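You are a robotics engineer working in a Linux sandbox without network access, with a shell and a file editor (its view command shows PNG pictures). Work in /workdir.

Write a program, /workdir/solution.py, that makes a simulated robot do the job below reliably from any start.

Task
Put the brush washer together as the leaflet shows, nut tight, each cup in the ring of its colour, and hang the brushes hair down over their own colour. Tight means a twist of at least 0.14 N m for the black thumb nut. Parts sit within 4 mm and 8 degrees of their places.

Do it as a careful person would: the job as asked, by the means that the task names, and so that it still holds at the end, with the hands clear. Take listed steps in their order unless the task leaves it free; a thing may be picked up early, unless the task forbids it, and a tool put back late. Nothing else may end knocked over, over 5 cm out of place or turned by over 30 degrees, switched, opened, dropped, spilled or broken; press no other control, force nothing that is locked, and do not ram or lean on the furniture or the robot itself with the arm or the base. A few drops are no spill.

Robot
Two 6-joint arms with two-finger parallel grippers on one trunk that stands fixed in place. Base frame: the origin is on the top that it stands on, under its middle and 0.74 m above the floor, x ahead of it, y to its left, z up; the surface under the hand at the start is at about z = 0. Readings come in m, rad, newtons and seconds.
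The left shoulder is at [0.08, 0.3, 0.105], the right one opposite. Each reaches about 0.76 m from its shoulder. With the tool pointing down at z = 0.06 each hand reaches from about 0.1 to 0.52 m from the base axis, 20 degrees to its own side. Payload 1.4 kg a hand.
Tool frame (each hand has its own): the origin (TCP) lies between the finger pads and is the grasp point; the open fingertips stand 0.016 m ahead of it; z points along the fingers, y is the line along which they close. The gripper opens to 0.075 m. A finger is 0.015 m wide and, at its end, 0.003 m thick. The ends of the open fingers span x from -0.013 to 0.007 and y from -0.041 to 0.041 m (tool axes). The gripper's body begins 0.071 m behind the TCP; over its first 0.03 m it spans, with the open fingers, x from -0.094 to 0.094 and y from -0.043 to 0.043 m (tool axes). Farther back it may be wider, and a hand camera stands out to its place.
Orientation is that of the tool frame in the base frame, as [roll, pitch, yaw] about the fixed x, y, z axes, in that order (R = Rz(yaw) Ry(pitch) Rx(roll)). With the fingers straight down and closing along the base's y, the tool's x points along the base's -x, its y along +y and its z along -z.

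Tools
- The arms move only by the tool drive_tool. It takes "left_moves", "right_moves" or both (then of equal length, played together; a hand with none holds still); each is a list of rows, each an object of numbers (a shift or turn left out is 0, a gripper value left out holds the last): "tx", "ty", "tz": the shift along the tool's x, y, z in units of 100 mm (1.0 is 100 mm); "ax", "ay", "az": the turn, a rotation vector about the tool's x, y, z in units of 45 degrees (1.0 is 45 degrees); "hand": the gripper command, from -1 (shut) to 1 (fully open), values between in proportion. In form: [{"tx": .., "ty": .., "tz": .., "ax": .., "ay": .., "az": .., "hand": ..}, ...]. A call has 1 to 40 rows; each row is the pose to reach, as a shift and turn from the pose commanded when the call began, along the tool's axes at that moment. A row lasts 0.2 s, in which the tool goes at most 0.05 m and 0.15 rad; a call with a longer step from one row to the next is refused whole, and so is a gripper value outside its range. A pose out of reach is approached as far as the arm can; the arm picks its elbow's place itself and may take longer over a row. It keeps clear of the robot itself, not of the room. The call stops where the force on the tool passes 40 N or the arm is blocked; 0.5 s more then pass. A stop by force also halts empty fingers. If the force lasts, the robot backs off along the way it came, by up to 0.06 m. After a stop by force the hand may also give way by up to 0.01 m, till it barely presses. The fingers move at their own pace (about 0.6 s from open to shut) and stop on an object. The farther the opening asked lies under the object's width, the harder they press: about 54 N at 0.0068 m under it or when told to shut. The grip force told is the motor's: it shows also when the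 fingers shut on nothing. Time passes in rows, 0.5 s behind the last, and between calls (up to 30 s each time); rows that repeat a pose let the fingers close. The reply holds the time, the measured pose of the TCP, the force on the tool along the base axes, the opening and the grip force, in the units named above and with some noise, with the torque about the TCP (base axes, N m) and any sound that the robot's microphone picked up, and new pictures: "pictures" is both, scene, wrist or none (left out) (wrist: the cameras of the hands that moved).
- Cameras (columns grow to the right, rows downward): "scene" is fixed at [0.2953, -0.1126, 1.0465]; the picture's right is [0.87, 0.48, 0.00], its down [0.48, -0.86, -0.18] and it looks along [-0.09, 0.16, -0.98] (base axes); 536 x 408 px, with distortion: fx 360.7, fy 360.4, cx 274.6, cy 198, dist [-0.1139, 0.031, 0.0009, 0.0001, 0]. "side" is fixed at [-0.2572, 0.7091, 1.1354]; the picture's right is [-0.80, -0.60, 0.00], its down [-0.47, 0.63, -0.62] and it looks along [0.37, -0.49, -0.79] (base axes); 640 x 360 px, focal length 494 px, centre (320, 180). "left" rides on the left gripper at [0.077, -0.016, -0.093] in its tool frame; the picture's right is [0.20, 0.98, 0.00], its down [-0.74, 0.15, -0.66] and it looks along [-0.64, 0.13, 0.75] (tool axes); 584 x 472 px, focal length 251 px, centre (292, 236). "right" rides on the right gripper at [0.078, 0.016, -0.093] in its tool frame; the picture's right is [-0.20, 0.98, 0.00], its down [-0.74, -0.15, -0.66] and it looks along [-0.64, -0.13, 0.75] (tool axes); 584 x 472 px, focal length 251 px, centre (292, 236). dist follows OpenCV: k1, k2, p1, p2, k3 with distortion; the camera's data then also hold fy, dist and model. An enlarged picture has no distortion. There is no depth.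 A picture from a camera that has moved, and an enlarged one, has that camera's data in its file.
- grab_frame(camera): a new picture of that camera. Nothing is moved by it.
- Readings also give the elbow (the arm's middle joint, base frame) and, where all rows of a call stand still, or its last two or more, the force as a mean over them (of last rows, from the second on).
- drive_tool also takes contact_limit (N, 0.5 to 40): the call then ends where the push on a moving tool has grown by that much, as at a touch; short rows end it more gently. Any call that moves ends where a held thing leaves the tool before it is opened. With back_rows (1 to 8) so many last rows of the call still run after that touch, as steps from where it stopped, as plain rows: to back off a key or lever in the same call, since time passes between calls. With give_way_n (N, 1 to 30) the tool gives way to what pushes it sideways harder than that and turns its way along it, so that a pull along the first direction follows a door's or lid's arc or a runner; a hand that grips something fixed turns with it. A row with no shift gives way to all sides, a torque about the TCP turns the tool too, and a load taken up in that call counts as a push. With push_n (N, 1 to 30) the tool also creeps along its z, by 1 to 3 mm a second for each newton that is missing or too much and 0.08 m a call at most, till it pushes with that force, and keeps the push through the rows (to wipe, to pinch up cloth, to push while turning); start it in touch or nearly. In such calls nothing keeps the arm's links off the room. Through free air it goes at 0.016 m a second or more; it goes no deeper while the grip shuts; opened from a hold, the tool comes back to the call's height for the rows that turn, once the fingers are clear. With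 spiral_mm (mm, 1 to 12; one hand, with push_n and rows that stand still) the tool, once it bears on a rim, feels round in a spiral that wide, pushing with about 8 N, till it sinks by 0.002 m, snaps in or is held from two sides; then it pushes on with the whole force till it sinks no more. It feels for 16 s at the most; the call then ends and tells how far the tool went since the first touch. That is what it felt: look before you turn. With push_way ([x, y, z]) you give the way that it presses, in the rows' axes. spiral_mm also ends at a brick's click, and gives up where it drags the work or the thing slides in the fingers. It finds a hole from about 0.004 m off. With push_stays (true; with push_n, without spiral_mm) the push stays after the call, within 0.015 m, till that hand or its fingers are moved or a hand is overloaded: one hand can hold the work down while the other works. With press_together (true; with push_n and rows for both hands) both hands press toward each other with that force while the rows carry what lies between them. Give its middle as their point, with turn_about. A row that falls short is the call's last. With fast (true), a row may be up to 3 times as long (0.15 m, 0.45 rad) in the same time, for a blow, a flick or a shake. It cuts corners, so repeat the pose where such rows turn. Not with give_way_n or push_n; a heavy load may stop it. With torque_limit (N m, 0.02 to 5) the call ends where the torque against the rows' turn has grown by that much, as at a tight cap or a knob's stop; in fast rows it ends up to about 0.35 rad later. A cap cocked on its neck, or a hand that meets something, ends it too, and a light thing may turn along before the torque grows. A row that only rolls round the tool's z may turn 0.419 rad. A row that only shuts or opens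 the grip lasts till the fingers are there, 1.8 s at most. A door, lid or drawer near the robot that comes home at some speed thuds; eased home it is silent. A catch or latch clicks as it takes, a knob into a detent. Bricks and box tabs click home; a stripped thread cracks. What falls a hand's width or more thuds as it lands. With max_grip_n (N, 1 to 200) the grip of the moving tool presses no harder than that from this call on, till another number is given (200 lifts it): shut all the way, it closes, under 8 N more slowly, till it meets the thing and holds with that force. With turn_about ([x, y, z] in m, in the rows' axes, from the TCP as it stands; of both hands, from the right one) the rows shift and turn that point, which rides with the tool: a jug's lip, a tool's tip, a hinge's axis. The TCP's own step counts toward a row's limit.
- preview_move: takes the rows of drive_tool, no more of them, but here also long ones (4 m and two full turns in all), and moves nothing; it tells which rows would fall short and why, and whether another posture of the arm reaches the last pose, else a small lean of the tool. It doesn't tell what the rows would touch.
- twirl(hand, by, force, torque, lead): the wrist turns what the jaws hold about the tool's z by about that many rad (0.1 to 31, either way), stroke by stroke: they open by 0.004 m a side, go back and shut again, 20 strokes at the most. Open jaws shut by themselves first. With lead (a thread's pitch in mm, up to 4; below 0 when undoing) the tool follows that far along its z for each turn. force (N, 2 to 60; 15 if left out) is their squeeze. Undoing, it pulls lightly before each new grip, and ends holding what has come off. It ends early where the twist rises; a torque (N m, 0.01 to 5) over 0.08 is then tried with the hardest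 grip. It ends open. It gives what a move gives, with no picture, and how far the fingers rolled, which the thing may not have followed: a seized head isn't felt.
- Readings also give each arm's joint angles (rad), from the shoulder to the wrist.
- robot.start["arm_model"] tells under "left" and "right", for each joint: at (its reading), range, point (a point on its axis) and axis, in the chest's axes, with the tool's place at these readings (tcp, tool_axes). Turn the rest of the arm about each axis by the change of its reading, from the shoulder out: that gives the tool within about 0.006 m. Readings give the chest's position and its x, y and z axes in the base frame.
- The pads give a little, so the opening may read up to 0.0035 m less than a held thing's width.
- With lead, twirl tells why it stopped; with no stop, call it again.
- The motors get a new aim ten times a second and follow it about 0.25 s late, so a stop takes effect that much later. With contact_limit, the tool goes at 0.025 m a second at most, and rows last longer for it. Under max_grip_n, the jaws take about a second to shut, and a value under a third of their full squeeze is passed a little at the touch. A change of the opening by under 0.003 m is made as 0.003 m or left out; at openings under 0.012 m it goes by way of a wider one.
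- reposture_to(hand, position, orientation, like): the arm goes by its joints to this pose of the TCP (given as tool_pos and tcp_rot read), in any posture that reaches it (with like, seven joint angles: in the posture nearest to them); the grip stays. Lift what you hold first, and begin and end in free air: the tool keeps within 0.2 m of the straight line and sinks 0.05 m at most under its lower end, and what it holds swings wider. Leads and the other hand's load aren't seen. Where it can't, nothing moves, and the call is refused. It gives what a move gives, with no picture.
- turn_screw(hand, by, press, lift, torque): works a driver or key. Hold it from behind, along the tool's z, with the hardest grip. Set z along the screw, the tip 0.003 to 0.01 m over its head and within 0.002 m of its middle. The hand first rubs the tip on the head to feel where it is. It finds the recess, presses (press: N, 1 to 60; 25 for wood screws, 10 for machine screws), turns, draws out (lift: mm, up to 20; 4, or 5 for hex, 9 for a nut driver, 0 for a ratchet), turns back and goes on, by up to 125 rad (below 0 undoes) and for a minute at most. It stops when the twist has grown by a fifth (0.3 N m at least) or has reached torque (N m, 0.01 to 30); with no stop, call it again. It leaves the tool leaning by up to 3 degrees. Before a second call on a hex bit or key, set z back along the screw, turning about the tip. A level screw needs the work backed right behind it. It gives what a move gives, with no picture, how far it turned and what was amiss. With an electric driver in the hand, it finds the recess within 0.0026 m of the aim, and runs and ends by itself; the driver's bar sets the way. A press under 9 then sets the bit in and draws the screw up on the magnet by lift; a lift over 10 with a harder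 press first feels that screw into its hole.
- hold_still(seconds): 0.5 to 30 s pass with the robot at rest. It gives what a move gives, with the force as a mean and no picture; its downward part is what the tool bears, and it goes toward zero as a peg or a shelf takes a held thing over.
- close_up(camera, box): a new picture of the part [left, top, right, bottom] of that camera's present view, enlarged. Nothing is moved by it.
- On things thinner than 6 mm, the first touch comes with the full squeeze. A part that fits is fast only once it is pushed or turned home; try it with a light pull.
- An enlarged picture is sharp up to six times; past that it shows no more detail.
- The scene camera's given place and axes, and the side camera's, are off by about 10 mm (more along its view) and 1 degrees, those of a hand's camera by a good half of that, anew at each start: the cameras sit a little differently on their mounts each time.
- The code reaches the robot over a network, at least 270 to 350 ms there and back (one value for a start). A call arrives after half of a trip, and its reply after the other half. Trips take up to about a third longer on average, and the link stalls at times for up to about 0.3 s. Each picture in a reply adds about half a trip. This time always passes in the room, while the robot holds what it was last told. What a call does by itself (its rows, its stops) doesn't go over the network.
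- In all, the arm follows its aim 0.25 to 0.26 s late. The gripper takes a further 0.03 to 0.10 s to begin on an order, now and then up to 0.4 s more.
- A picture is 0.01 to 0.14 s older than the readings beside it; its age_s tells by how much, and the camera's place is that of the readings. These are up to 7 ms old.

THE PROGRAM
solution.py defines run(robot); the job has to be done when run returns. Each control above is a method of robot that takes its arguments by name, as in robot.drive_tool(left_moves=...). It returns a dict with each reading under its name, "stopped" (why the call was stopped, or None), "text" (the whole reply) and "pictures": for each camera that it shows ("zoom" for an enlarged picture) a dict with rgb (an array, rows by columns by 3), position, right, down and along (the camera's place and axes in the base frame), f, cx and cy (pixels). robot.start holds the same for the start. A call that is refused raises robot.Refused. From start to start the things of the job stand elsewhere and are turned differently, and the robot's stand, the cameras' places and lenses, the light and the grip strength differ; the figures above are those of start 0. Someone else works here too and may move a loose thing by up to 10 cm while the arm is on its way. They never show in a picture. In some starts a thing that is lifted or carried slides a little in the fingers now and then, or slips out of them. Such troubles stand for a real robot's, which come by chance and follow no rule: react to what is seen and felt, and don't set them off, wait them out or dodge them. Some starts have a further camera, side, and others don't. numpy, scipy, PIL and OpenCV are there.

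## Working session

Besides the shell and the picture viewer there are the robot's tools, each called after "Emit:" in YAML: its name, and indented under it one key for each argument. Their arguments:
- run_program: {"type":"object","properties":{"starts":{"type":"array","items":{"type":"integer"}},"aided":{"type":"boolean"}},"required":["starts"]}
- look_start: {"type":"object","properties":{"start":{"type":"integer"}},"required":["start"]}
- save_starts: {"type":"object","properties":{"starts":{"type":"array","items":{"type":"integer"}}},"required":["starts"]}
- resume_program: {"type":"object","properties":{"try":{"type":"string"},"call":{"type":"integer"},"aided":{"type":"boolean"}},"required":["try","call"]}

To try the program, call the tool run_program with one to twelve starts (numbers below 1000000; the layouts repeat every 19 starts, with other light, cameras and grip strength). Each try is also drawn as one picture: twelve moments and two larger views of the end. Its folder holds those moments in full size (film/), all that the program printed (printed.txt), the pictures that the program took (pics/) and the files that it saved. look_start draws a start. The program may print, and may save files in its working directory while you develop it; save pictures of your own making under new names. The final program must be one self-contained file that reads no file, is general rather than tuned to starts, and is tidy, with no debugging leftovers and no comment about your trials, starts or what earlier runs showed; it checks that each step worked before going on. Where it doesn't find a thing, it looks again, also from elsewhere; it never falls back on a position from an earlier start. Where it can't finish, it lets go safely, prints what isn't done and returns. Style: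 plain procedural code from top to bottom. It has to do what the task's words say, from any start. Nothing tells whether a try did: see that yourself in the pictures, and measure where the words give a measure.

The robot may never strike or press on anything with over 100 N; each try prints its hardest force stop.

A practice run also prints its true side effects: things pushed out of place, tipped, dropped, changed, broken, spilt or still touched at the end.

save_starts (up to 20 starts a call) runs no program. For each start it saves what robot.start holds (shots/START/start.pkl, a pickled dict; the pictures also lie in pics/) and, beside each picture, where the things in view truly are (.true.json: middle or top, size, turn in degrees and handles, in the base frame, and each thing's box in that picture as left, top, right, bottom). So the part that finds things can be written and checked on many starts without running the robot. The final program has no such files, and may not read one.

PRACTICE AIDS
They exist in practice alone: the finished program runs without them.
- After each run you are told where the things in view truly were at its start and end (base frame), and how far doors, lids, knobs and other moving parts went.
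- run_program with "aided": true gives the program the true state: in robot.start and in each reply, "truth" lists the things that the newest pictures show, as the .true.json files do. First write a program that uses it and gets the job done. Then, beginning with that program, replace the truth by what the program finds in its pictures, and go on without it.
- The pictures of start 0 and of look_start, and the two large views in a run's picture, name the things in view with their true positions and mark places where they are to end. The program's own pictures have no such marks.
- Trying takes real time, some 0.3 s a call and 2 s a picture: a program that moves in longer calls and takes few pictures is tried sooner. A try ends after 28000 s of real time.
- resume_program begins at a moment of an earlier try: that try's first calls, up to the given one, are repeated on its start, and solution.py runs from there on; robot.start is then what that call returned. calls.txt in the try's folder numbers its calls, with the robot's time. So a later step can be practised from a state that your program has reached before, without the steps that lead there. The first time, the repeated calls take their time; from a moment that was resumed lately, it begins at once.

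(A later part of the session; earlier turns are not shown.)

View /workdir/view/a.png

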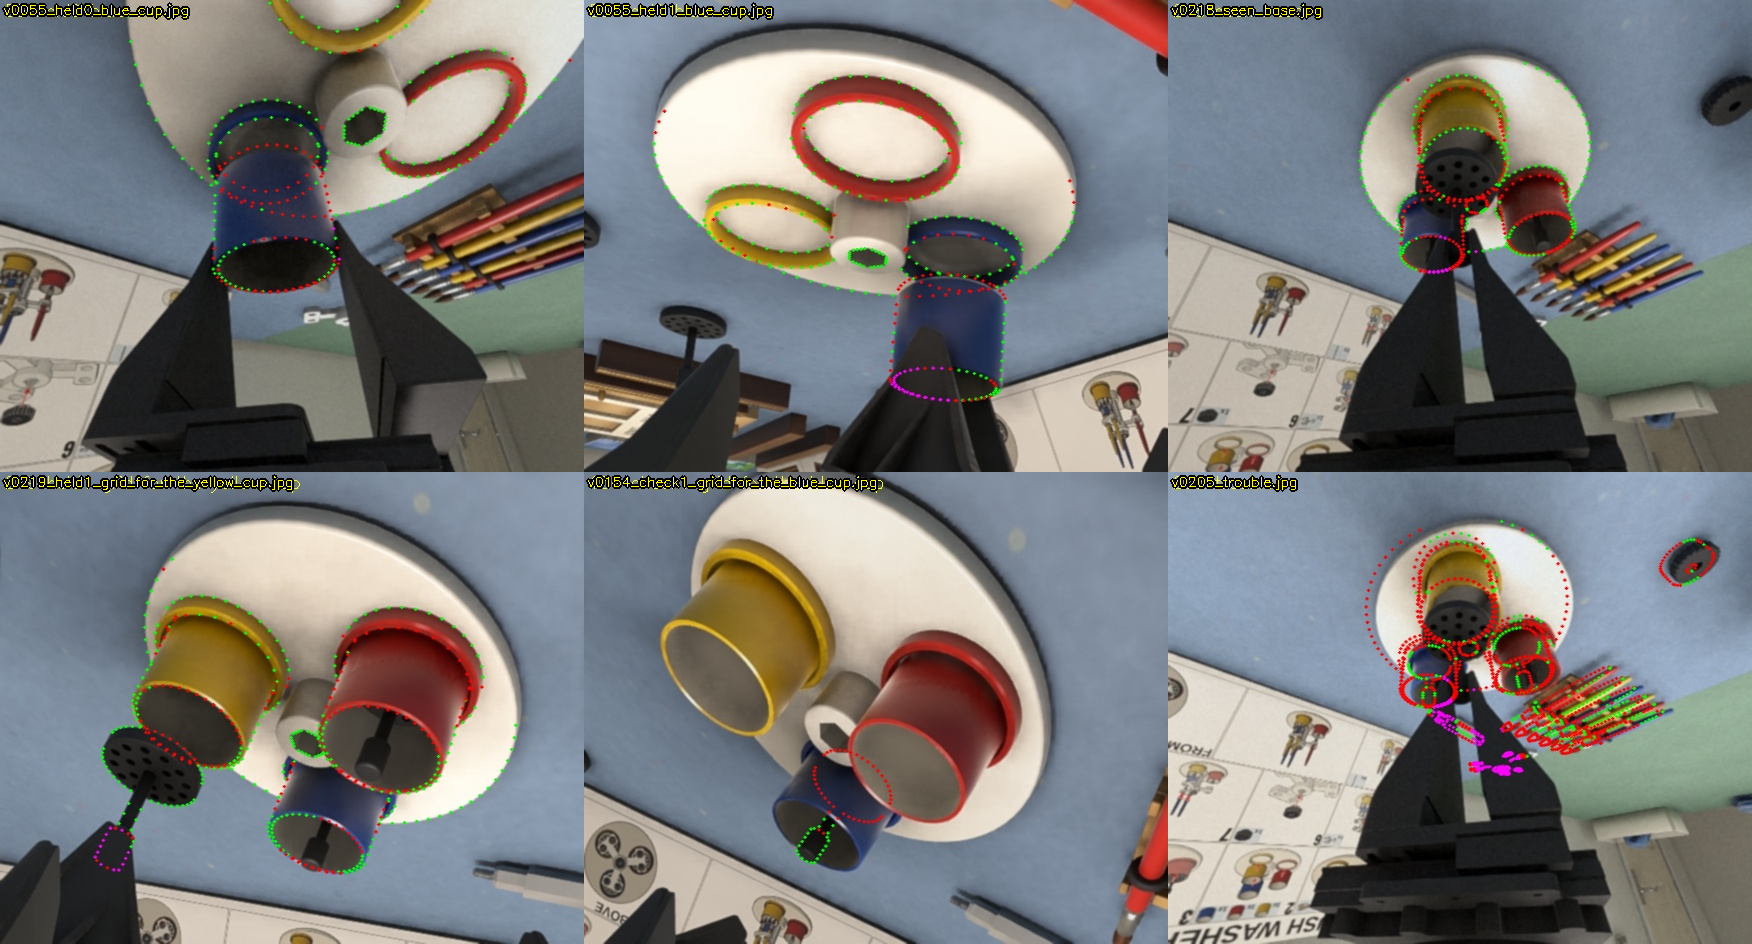

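```bash
cd /workdir; ls; wc -l src/*; ls dev runs | head -100
```

```text
__pycache__
dev
pics
runs
shots
solution.py
src
start0
view
   95 src/1_head.py
  157 src/2_arm.py
  200 src/3_room.py
  228 src/4a_outline.py
  189 src/4b_sight.py
  185 src/4c_find.py
  139 src/5_plan.py
   96 src/5b_calib.py
  413 src/6_job.py
   16 src/7_run.py
 1718 total
dev:
base0.py
cal008.pkl
dog.py
e1.py
e2.py
e3.py
e4.py
e5.py
e6.py
ed.py
f1.py
f2.py
g1.py
g2.py
g3.py
g4.py
g5.py
g6.py
g7.py
g8.py
geo.py
harness.py
kin.py
lib.py
mk.sh
mock.py
mont.py
p1.py
p2.py
p3.py
r1.py
t1.py
v1.py
v2.py
v3.py
v4.py
v5.py
w1.py
w2.py
w3.py

runs:
002_start0
003_start0
004_start0
005_start0
006_start0
007_start1
007_start12
007_start2
007_start3
007_start5
007_start7
008_start1
008_start12
008_start2
008_start3
008_start5
008_start7
009_start1
009_start2
010_start0
010_start1
010_start2
010_start3
010_start4
010_start5
010_start6
010_start7
010_start8
010_start9
011_start0
011_start1
012_start0
013_start0
014_start0
014_start1
014_start3
```

```bash
cd /workdir; cat src/1_head.py src/2_arm.py src/3_room.py
```

```text
"""Put the brush washer together and hang the brushes.

Things are found by fitting their outlines to pictures: first with the scene
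camera, then from close by with a hand's camera. Each arm is calibrated on its
own fingers and on the washer's base. Lengths are in m and angles in rad,
except in the tables of shapes, which are in mm. Poses are 4 x 4 matrices.
"""
import cv2
import numpy as np
from scipy.optimize import least_squares
from scipy.spatial import Delaunay
from scipy.spatial.transform import Rotation

MM = 1e-3
DEG = np.pi / 180
UP = np.array([0.0, 0.0, 1.0])
HANDS = ("left", "right")
COLOURS = ("blue", "red", "yellow")

CELL = {}    # the robot, its scene camera and the random numbers of the planner
ARMS = {}    # for each hand: calibration, joint angles, opening and what it holds
THINGS = {}  # for each thing: kind, colour, pose and, once fitted in, its seat on the base


class Trouble(Exception):
    """A step did not work as planned."""


# ---------------------------------------------------------------- geometry

def frame(R=np.eye(3), p=np.zeros(3)):
    """Pose from a rotation and a position; either may be a stack."""
    R, p = np.asarray(R), np.asarray(p)
    T = np.zeros(np.broadcast_shapes(R.shape[:-2], p.shape[:-1]) + (4, 4))
    T[..., :3, :3], T[..., :3, 3], T[..., 3, 3] = R, p, 1
    return T


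def spin(axis, angle):
    """Rotation about the x, y or z axis (0, 1, 2)."""
    i, j = (axis + 1) % 3, (axis + 2) % 3
    R = np.zeros(np.shape(angle) + (3, 3))
    R[..., axis, axis] = 1
    R[..., i, i] = R[..., j, j] = np.cos(angle)
    R[..., j, i], R[..., i, j] = np.sin(angle), -np.sin(angle)
    return R


def nudge(x):
    """Pose from a shift and a rotation vector."""
    x = np.asarray(x, float)
    return frame(Rotation.from_rotvec(x[..., 3:]).as_matrix(), x[..., :3])


def gap(A, B):
    """Shift and rotation vector that lead from pose A to pose B, in A's axes."""
    D = np.linalg.inv(A) @ B
    return np.concatenate([D[..., :3, 3], Rotation.from_matrix(D[..., :3, :3]).as_rotvec()], -1)


def carry(T, points):
    """Points given in the frame T, in the frame that T is given in."""
    return np.asarray(points) @ T[:3, :3].T + T[:3, 3]


def shifted(T, shift):
    return frame(p=shift) @ T


def pointing_down(yaw, tilt):
    """Tool axes with the fingers down, tilted away from the hand's camera."""
    return spin(2, yaw) @ np.diag([-1.0, 1.0, -1.0]) @ spin(1, -np.asarray(tilt))


def length(v):
    return np.linalg.norm(v, axis=-1)


def heading(v):
    return np.arctan2(v[..., 1], v[..., 0])


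def unit(v):
    return v / length(v)[..., None]


def other_hand(hand):
    return HANDS[1 - HANDS.index(hand)]


def grid_of(*axes):
    """All combinations of the given values, one to a row."""
    return np.stack(np.meshgrid(*axes, indexing="ij"), -1).reshape(-1, len(axes))


# ---------------------------------------------------------------- arm

SHOULDERS = {"left": np.array([0.06, 0.3, 0.105]), "right": np.array([0.06, -0.3, 0.105])}
LOWEST = np.array([-2.5, -1.536, 0.035, -1.536, -1.536, -2.059])
HIGHEST = np.array([2.5, 2.059, 3.054, 1.536, 1.536, 2.059])
FRICTION = np.array([4, 8, 8, 5, 8, 6]) * 1e-3  # how far each joint trails its command
READY = np.array([0, 0.45, 1.3, 1.4, 0, 0])
RESTS = {"left": np.array([1.85, 0.15, 1.45, 1.35, 0, 0]),
         "right": np.array([-0.9, -0.35, 1.75, 1.25, 0, 0])}
MOUNTS = {"left": nudge([0.07751, -0.0161, -0.09337, -0.59918, -0.48836, 1.30371]),
          "right": nudge([0.0776, 0.01614, -0.09269, -0.51459, -0.63262, 1.68974])}
WIDEST = 0.075
STRETCHED = 0.4  # elbow angle under which the arm is too straight for fine work


def links(q):
    """Frames of upper arm, forearm, wrist and tool, from the shoulder's axis."""
    swing, shoulder, elbow, pitch, yaw, roll = np.moveaxis(np.asarray(q), -1, 0)
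    upper = frame(spin(2, swing)) @ frame(spin(1, shoulder), [0.02, 0, 0])
    fore = upper @ frame(spin(1, elbow - np.pi / 2), [0, 0, 0.264])
    wrist = fore @ frame(spin(1, pitch), [0.245, 0, 0.06])
    hand = wrist @ frame(spin(2, yaw) @ spin(1, np.pi / 2) @ spin(2, roll), [0.074, 0, 0])
    return upper, fore, wrist, hand @ frame(p=[0.044, 0, 0.1663])


def angles(T):
    """Joint angles for a tool pose from the shoulder's axis; NaN out of reach."""
    W = T[..., :3, 3] - 0.1663 * T[..., :3, 2] - 0.044 * T[..., :3, 0]
    swing = heading(W)
    R = spin(2, -swing) @ T[..., :3, :3]
    yaw = np.arcsin(np.clip(R[..., 1, 2], -1, 1))
    slope = (np.arctan2(-R[..., 2, 2], R[..., 0, 2]) + np.pi / 2) % (2 * np.pi) - np.pi / 2
    rest = spin(1, -np.pi / 2) @ spin(2, -yaw) @ spin(1, -slope) @ R
    out = length(W[..., :2]) - 0.02 - 0.074 * np.cos(slope)
    high = W[..., 2] + 0.074 * np.sin(slope)
    a, b, d = 0.264, np.hypot(0.245, 0.06), np.hypot(out, high)
    with np.errstate(invalid="ignore"):
        shoulder = np.arctan2(out, high) - np.arccos((a * a + d * d - b * b) / (2 * a * d))
    fore = np.arctan2(a * np.cos(shoulder) - high, out - a * np.sin(shoulder)) + np.arctan2(0.06, 0.245)
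    return np.stack([swing, shoulder, fore - shoulder + np.pi / 2, slope - fore, yaw,
                     heading(rest[..., :, 0])], -1)


def tool_pose(hand, q=None):
    """Where the tool truly is at these joint readings (the present ones if left out)."""
    arm = ARMS[hand]
    return shifted(links((arm["q"] if q is None else q) + arm["offsets"])[3], arm["origin"])


def joints_for(hand, T):
    """The joint readings at which the tool truly has this pose."""
    return angles(shifted(T, -ARMS[hand]["origin"])) - ARMS[hand]["offsets"]


def joint_room(q):
    """Angle to the nearest joint limit."""
    return np.nan_to_num(np.minimum(q - LOWEST, HIGHEST - q).min(-1), nan=-1)


def take_readings(reply):
    for hand in HANDS:
        R = Rotation.from_euler("xyz", reply[hand + "_tcp_rot"]).as_matrix()
        ARMS[hand]["q"] = angles(frame(R, reply[hand + "_tool_pos"] - SHOULDERS[hand]))
        ARMS[hand]["width"] = reply[hand + "_width"]
        ARMS[hand]["posture"] = list(reply[hand + "_joint angles"])
    return reply


def forget_aim(hand):
    """After a stop the commanded pose lies about where the tool has got to."""
    ARMS[hand].update(aim=ARMS[hand]["q"], way=np.zeros(6), aim_known=False)


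def drive(hand, aims, opening=None, **limits):
    """Command these joint angles, one set to a row. Returns why it ended early, or None."""
    arm = ARMS[hand]
    for first in range(0, len(aims), 40):
        part = np.clip(aims[first:first + 40], LOWEST, HIGHEST)
        steps = gap(links(arm["aim"])[3], links(part)[3]) / ([0.1] * 3 + [45 * DEG] * 3)
        rows = [dict(zip(("tx", "ty", "tz", "ax", "ay", "az"), step.tolist())) for step in steps]
        if opening is not None:
            rows = [dict(row, hand=float(2 * opening / WIDEST - 1)) for row in rows]
        reply = take_readings(CELL["robot"].drive_tool(**{hand + "_moves": rows}, **limits))
        arm["aim"] = part[-1]
        dev_reply(hand, reply)  #DEV
        if reply["stopped"] or np.abs(arm["aim"] - arm["q"]).max() > 0.06:
            forget_aim(hand)
            return reply["stopped"] or "the arm fell short"
    return None


def follow(hand, path, opening=None, **limits):
    """Move through these joint angles, leading each joint by what its friction holds it back."""
    arm = ARMS[hand]
    aims, last = [], arm["q"]
    for q in path:
        moving = np.abs(q - last) > 0.0015
        arm["way"] = np.where(moving, np.sign(q - last), arm["way"])
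        last = np.where(moving, q, last)
        aims.append(q + FRICTION * arm["way"])
    return drive(hand, np.array(aims), opening, **limits)


def joint_line(a, b, pace=1.0):
    """Joint angles from a to b, in steps that fit into one row each."""
    poses = links(np.linspace(a, b, 21))[3]
    steps = gap(poses[:-1], poses[1:])
    count = 20 * max(length(steps[:, :3]).max() / 0.035, length(steps[:, 3:]).max() / 0.105) / pace
    return np.linspace(a, b, int(count) + 2)[1:]


def straight_line(hand, start, goal, step=0.008):
    """Joint angles that take the tool along a straight line."""
    way = gap(start, goal)
    count = int(max(length(way[:3]) / step, length(way[3:]) / 0.06)) + 1
    return joints_for(hand, start @ nudge(np.outer(np.arange(1, count + 1) / count, way)))


def slide(hand, goal, step=0.008, **limits):
    """Move the tool straight to the goal. Returns why it ended early, or None."""
    path = straight_line(hand, tool_pose(hand), goal, step)
    if joint_room(path).min() < -0.06:
        raise Trouble("the pose is out of reach")
    return follow(hand, path, **limits)


def settle(hand, goal, within, **limits):
    """Slide down to the goal, and come in anew until the readings agree with it."""
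    for tries_left in (3, 2, 1, 0):
        stop = slide(hand, goal, 0.006, **limits)
        miss = np.abs(tool_pose(hand)[:3, 3] - goal[:3, 3])
        if stop or not tries_left or (miss < np.multiply(within, MM)).all():
            return stop
        arm = ARMS[hand]
        arm.update(aim=arm["aim"] + 0.4 * (arm["q"] - joints_for(hand, goal)), aim_known=False)
        slide(hand, shifted(goal, 0.005 * UP), 0.006)


def renew_aim(hand):
    """Command the present pose outright, so that rows count from a known pose again."""
    arm = ARMS[hand]
    q = np.clip(arm["q"], LOWEST + 0.02, HIGHEST - 0.02)
    T = shifted(links(q)[3], SHOULDERS[hand])
    try:
        take_readings(CELL["robot"].reposture_to(
            hand=hand, position=T[:3, 3].tolist(), like=arm["posture"],
            orientation=Rotation.from_matrix(T[:3, :3]).as_euler("xyz").tolist()))
        arm.update(aim=q, aim_known=True)
    except CELL["robot"].Refused:
        forget_aim(hand)


def set_fingers(hand, opening, force=200):
    drive(hand, np.array([ARMS[hand]["aim"]] * 2), opening, max_grip_n=force)
    return ARMS[hand]["width"]


# ---------------------------------------------------------------- shapes and clearance

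def tube(inner, outer, bottom, top, at=np.eye(4)):
    return at, True, np.array([inner, outer, bottom, top]) * MM


def block(half_x, half_y, bottom, top, at=np.eye(4)):
    return at, False, np.array([half_x, half_y, bottom, top]) * MM


def around(k, radius=0.0):
    """Frame on the k-th of the washer's three spokes."""
    return frame(spin(2, k * 120 * DEG)) @ frame(p=[radius * MM, 0, 0])


HEADROOM = 0.045  # on its way the arm keeps over whatever may stand on the table
LEAFLET_LEAN = frame(spin(1, 30 * DEG))
SOLIDS = {
    "base": [tube(0, 91.6, 0, 12), tube(8.5, 17, 12, 36)] + [tube(28, 32, 12, 18.5, around(k, 52)) for k in range(3)],
    "cup": [tube(25, 27, 0, 45), tube(0, 26, 0, 4)],
    "grid": [tube(0, 22, 0, 7), tube(0, 3, 7, 40), tube(0, 6, 40, 54)],
    "post": [tube(0, 8, 3, 94), tube(0, 6, 94, 111), tube(0, 3, 111, 126)],
    "hanger": [tube(6.5, 16.5, 0, 20)] + [block(13, 9, 0, 9.5, around(k, 28)) for k in range(3)]
    + [block(12, 27, 0, 10, around(k, 52)) for k in range(3)],
    "nut": [tube(3, 13.5, 0, 16)],
    "brush": [tube(0, 4, 10, 24), tube(0, 5, 24, 140), tube(0, 9.5, 71.5, 76.5), tube(0, 3, 140, 170)],
    "leaflet": [block(5, 215, 0, 325, LEAFLET_LEAN)],
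}
# Balls (x, y, z, radius) that enclose a thing while it is carried.
BULK = {
    "cup": [[14 * np.cos(a), 14 * np.sin(a), z, 16] for a in np.arange(6) * 60 * DEG for z in (13, 32)],
    "grid": [[15 * np.cos(a), 15 * np.sin(a), 5, 9] for a in np.arange(6) * 60 * DEG] + [[0, 0, 25, 6]],
    "post": [[0, 0, z, 9] for z in range(8, 125, 11)],
    "hanger": [[*(spin(2, k * 120 * DEG) @ [x, y, 7]), 13] for k in range(3)
               for x, y in ((10, 0), (30, 0), (52, 0), (52, 18), (52, -18))],
    "nut": [[0, 0, 10, 14]],
    "brush": [[0, 0, z, 6] for z in range(5, 170, 8)],
}
# One finger, layer by layer: z, from x, to x, thickness.
FINGER = [(14.5, -6.2, 6.2, 3), (10.5, -10, 6.5, 3.6), (6, -13, 7, 4.2), (1, -17, 7, 4.8), (-4.5, -21, 7.5, 5.4),
          (-11, -25, 8, 6), (-18, -30, 8, 9), (-27, -37, 8, 13), (-38, -53, 8, 17.5), (-50, -76, 9, 23),
          (-62, -94, 12, 27)]
FINGER_BALLS = np.array([[x, t / 2, z, t / 2] for z, a, b, t in FINGER
                         for x in np.linspace(a + t / 2, b - t / 2, int((b - a) / max(t, 5)) + 1)]) * MM
PALM_BALLS = np.array([[x, y, -77, 19] for x in (-78, -53, -28, -4) for y in (-32, -11, 11, 32)]
                      + [[-44, 0, -112, 38], [-44, 0, -140, 38], [-44, 0, -166, 42]]) * MM
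LINK_BALLS = [np.array(balls) * MM for balls in (
    [[0, 0, z, 42] for z in (70, 120, 170, 220, 264)],
    [[x, 0, 60, 42] for x in (40, 90, 140, 190)],
    [[0, 0, 0, 50], [35, 0, 40, 42], [74, 0, 60, 44]])]


def hand_balls(hand, opening, camera=True):
    """Balls that fill the hand, in the tool's frame; the fingers' come first."""
    finger = FINGER_BALLS + [0, opening / 2, 0, 0]
    balls = [finger, finger * [1, -1, 1, 1], PALM_BALLS]
    if camera:
        lens = ARMS[hand]["mount"][:3, 3]
        balls += [np.c_[np.linspace([-0.015, 0, -0.125], lens, 6)[1:], [0.009] * 4 + [0.023]]]
    return np.concatenate(balls)


def placed_balls(T, balls):
    """Balls given in the frame T, or in each of a stack of frames."""
    centres = balls[:, :3] @ np.swapaxes(T[..., :3, :3], -1, -2) + T[..., None, :3, 3]
    return np.concatenate([centres, np.broadcast_to(balls[:, 3:], centres.shape[:-1] + (1,))], -1)


def robot_balls(hand, q, balls):
    """The arm's own balls and the given ones of its hand, in the base frame."""
    frames = [shifted(T, ARMS[hand]["origin"]) for T in links(q + ARMS[hand]["offsets"])]
    return np.concatenate([placed_balls(T, b) for T, b in zip(frames, LINK_BALLS + [balls])], -2)


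def solids_of(kind, pose):
    return [(pose @ at, round_, size) for at, round_, size in SOLIDS[kind]]


def body_of(kind, pose):
    """Points that span the thing."""
    corners = [carry(at, grid_of([-(b if round_ else a), b if round_ else a], [-b, b], [bottom, top]))
               for at, round_, (a, b, bottom, top) in solids_of(kind, pose)]
    return np.vstack(corners)


def fixed_solids():
    """Camera mast, the arms' feet and the rack under the brushes."""
    solids = [tube(0, 58, 0, 80), tube(0, 32, 0, 620, frame(spin(1, -17 * DEG))),
              block(80, 60, 540, 720, frame(p=[-0.11, 0, 0]))]
    solids += [tube(0, 52, 0, 135, frame(p=SHOULDERS[hand] * [1, 1, 0])) for hand in HANDS]
    return solids + CELL["rack"]


def known_solids(without=()):
    solids = fixed_solids()
    for name, thing in THINGS.items():
        if thing["pose"] is not None and name not in without:
            solids += solids_of(thing["kind"], thing["pose"])
    return solids


def distance_to(solid, points):
    at, round_, (a, b, bottom, top) = solid
    x, y, z = ((points - at[:3, 3]) @ at[:3, :3]).T
    if round_:
        side = np.hypot(x, y) - b
        side = np.maximum(side, a - b - side) if a else side
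    else:
        side = outside(np.abs(x) - a, np.abs(y) - b)
    return outside(side, np.maximum(bottom - z, z - top))


def outside(a, b):
    """Distance to a corner, from the distances to its two faces."""
    return np.hypot(np.maximum(a, 0), np.maximum(b, 0)) + np.minimum(np.maximum(a, b), 0)


def clearance(hand, q, opening, load=None, without=(), floor=0.0):
    """Least free distance round the arm for each row of q. load: (kind, pose in the tool)."""
    balls = hand_balls(hand, opening)
    if load:
        balls = np.concatenate([balls, placed_balls(load[1], np.array(BULK[load[0]]) * MM)])
    body = robot_balls(hand, q, balls)
    arm_count = body.shape[1] - len(balls)
    centres, radii = body[..., :3].reshape(-1, 3), body[..., 3].ravel()
    free = np.minimum(centres[:, 2] - floor, 0.70 - centres[:, 0]).clip(max=0.08)
    if THINGS["leaflet"]["pose"] is not None:
        others = block(60, 500, 0, 300, THINGS["leaflet"]["pose"] @ frame(p=[0, -0.7, 0]) @ LEAFLET_LEAN
                       @ frame(p=[0.05, 0, 0]))
        free = np.minimum(free, distance_to(others, centres))
    upper_arm = np.tile(np.arange(body.shape[1]) < len(LINK_BALLS[0]), len(body))
    for solid in known_solids(without):
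        at, _, size = solid
        offset = centres - at[:3, 3]
        reach = np.hypot(size[:2].max() * 1.5, size[3]) + 0.07
        near = np.flatnonzero((np.einsum("ij,ij->i", offset, offset) < reach ** 2) & ~upper_arm)
        free[near] = np.minimum(free[near], distance_to(solid, centres[near]))
    free = (free - radii).reshape(body.shape[:2]).min(1)
    palm = body[:, arm_count + 2 * len(FINGER_BALLS):, None]
    other = other_hand(hand)
    own, beside = body[:, None, :len(LINK_BALLS[0]) + 2], robot_balls(other, ARMS[other]["q"], PALM_BALLS[-3:])
    for a, b in ((palm, own), (body[:, ::3, None], beside + [0, 0, 0, 0.04])):
        free = np.minimum(free, (length(a[..., :3] - b[..., :3]) - a[..., 3] - b[..., 3]).min((1, 2)) - 0.008)
    return free


def route(hand, goal):
    """Waypoints in joint angles from here to the goal, round everything that is known."""
    arm, rng = ARMS[hand], CELL["rng"]
    load = arm["holds"] and (THINGS[arm["holds"]]["kind"], arm["grip"])
    ends = np.array([arm["q"], goal])
    end_room = clearance(hand, ends, arm["width"], load, floor=HEADROOM)

    def free(a, b):
        q = np.linspace(a, b, int(np.abs(b - a).max() / 0.025) + 2)
        needed = (end_room - 0.002 + 0.06 * length(q[:, None] - ends)).min(1).clip(max=0.02)
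        return all((clearance(hand, q[k::4], arm["width"], load, floor=HEADROOM) > needed[k::4]).all()
                   for k in (0, 2, 1, 3) if k < len(q))

    if free(*ends):
        return [goal]
    trees = [[[ends[0]]], [[ends[1]]]]
    for count in range(500):
        tree, other = trees[count % 2], trees[1 - count % 2]
        target = ends[0] + rng.uniform(-0.2, 1.2) * (goal - ends[0]) + rng.normal([0, -0.25, 0.1, 0, 0, 0], 0.3)
        target = np.clip(target, LOWEST + 0.05, HIGHEST - 0.05)
        branch = min(tree, key=lambda chain: length(chain[-1] - target))
        step = branch[-1] + (target - branch[-1]) * min(1, rng.uniform(0.2, 0.8) / length(target - branch[-1]))
        if not free(branch[-1], step):
            continue
        tree.append(branch + [step])
        meeting = min(other, key=lambda chain: length(chain[-1] - step))
        if free(step, meeting[-1]):
            path = (tree[-1] + meeting[::-1])[::1 if count % 2 == 0 else -1]
            short, at = [], 0
            while at < len(path) - 1:
                at = next(k for k in range(len(path) - 1, at, -1) if k == at + 1 or free(path[at], path[k]))
                short.append(path[at])
            return short
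    raise Trouble("no free way to the pose")


def travel(hand, goal, opening=None):
    """Go to these joint angles through free air, setting the fingers on the way."""
    arm = ARMS[hand]
    if joint_room(goal) < -0.06:
        raise Trouble("the pose is out of reach")
    arm["watches"] = None
    if not arm["aim_known"]:
        renew_aim(hand)
    path = [arm["q"]]
    for waypoint in route(hand, goal):
        line = joint_line(path[-1], waypoint, 0.75 if arm["holds"] else 1.0)
        path += [*line, waypoint]
    stop = follow(hand, path[1:], opening)
    check_hold(hand)
    if stop:
        raise Trouble(f"the {hand} arm was stopped on its way: {stop}")
```

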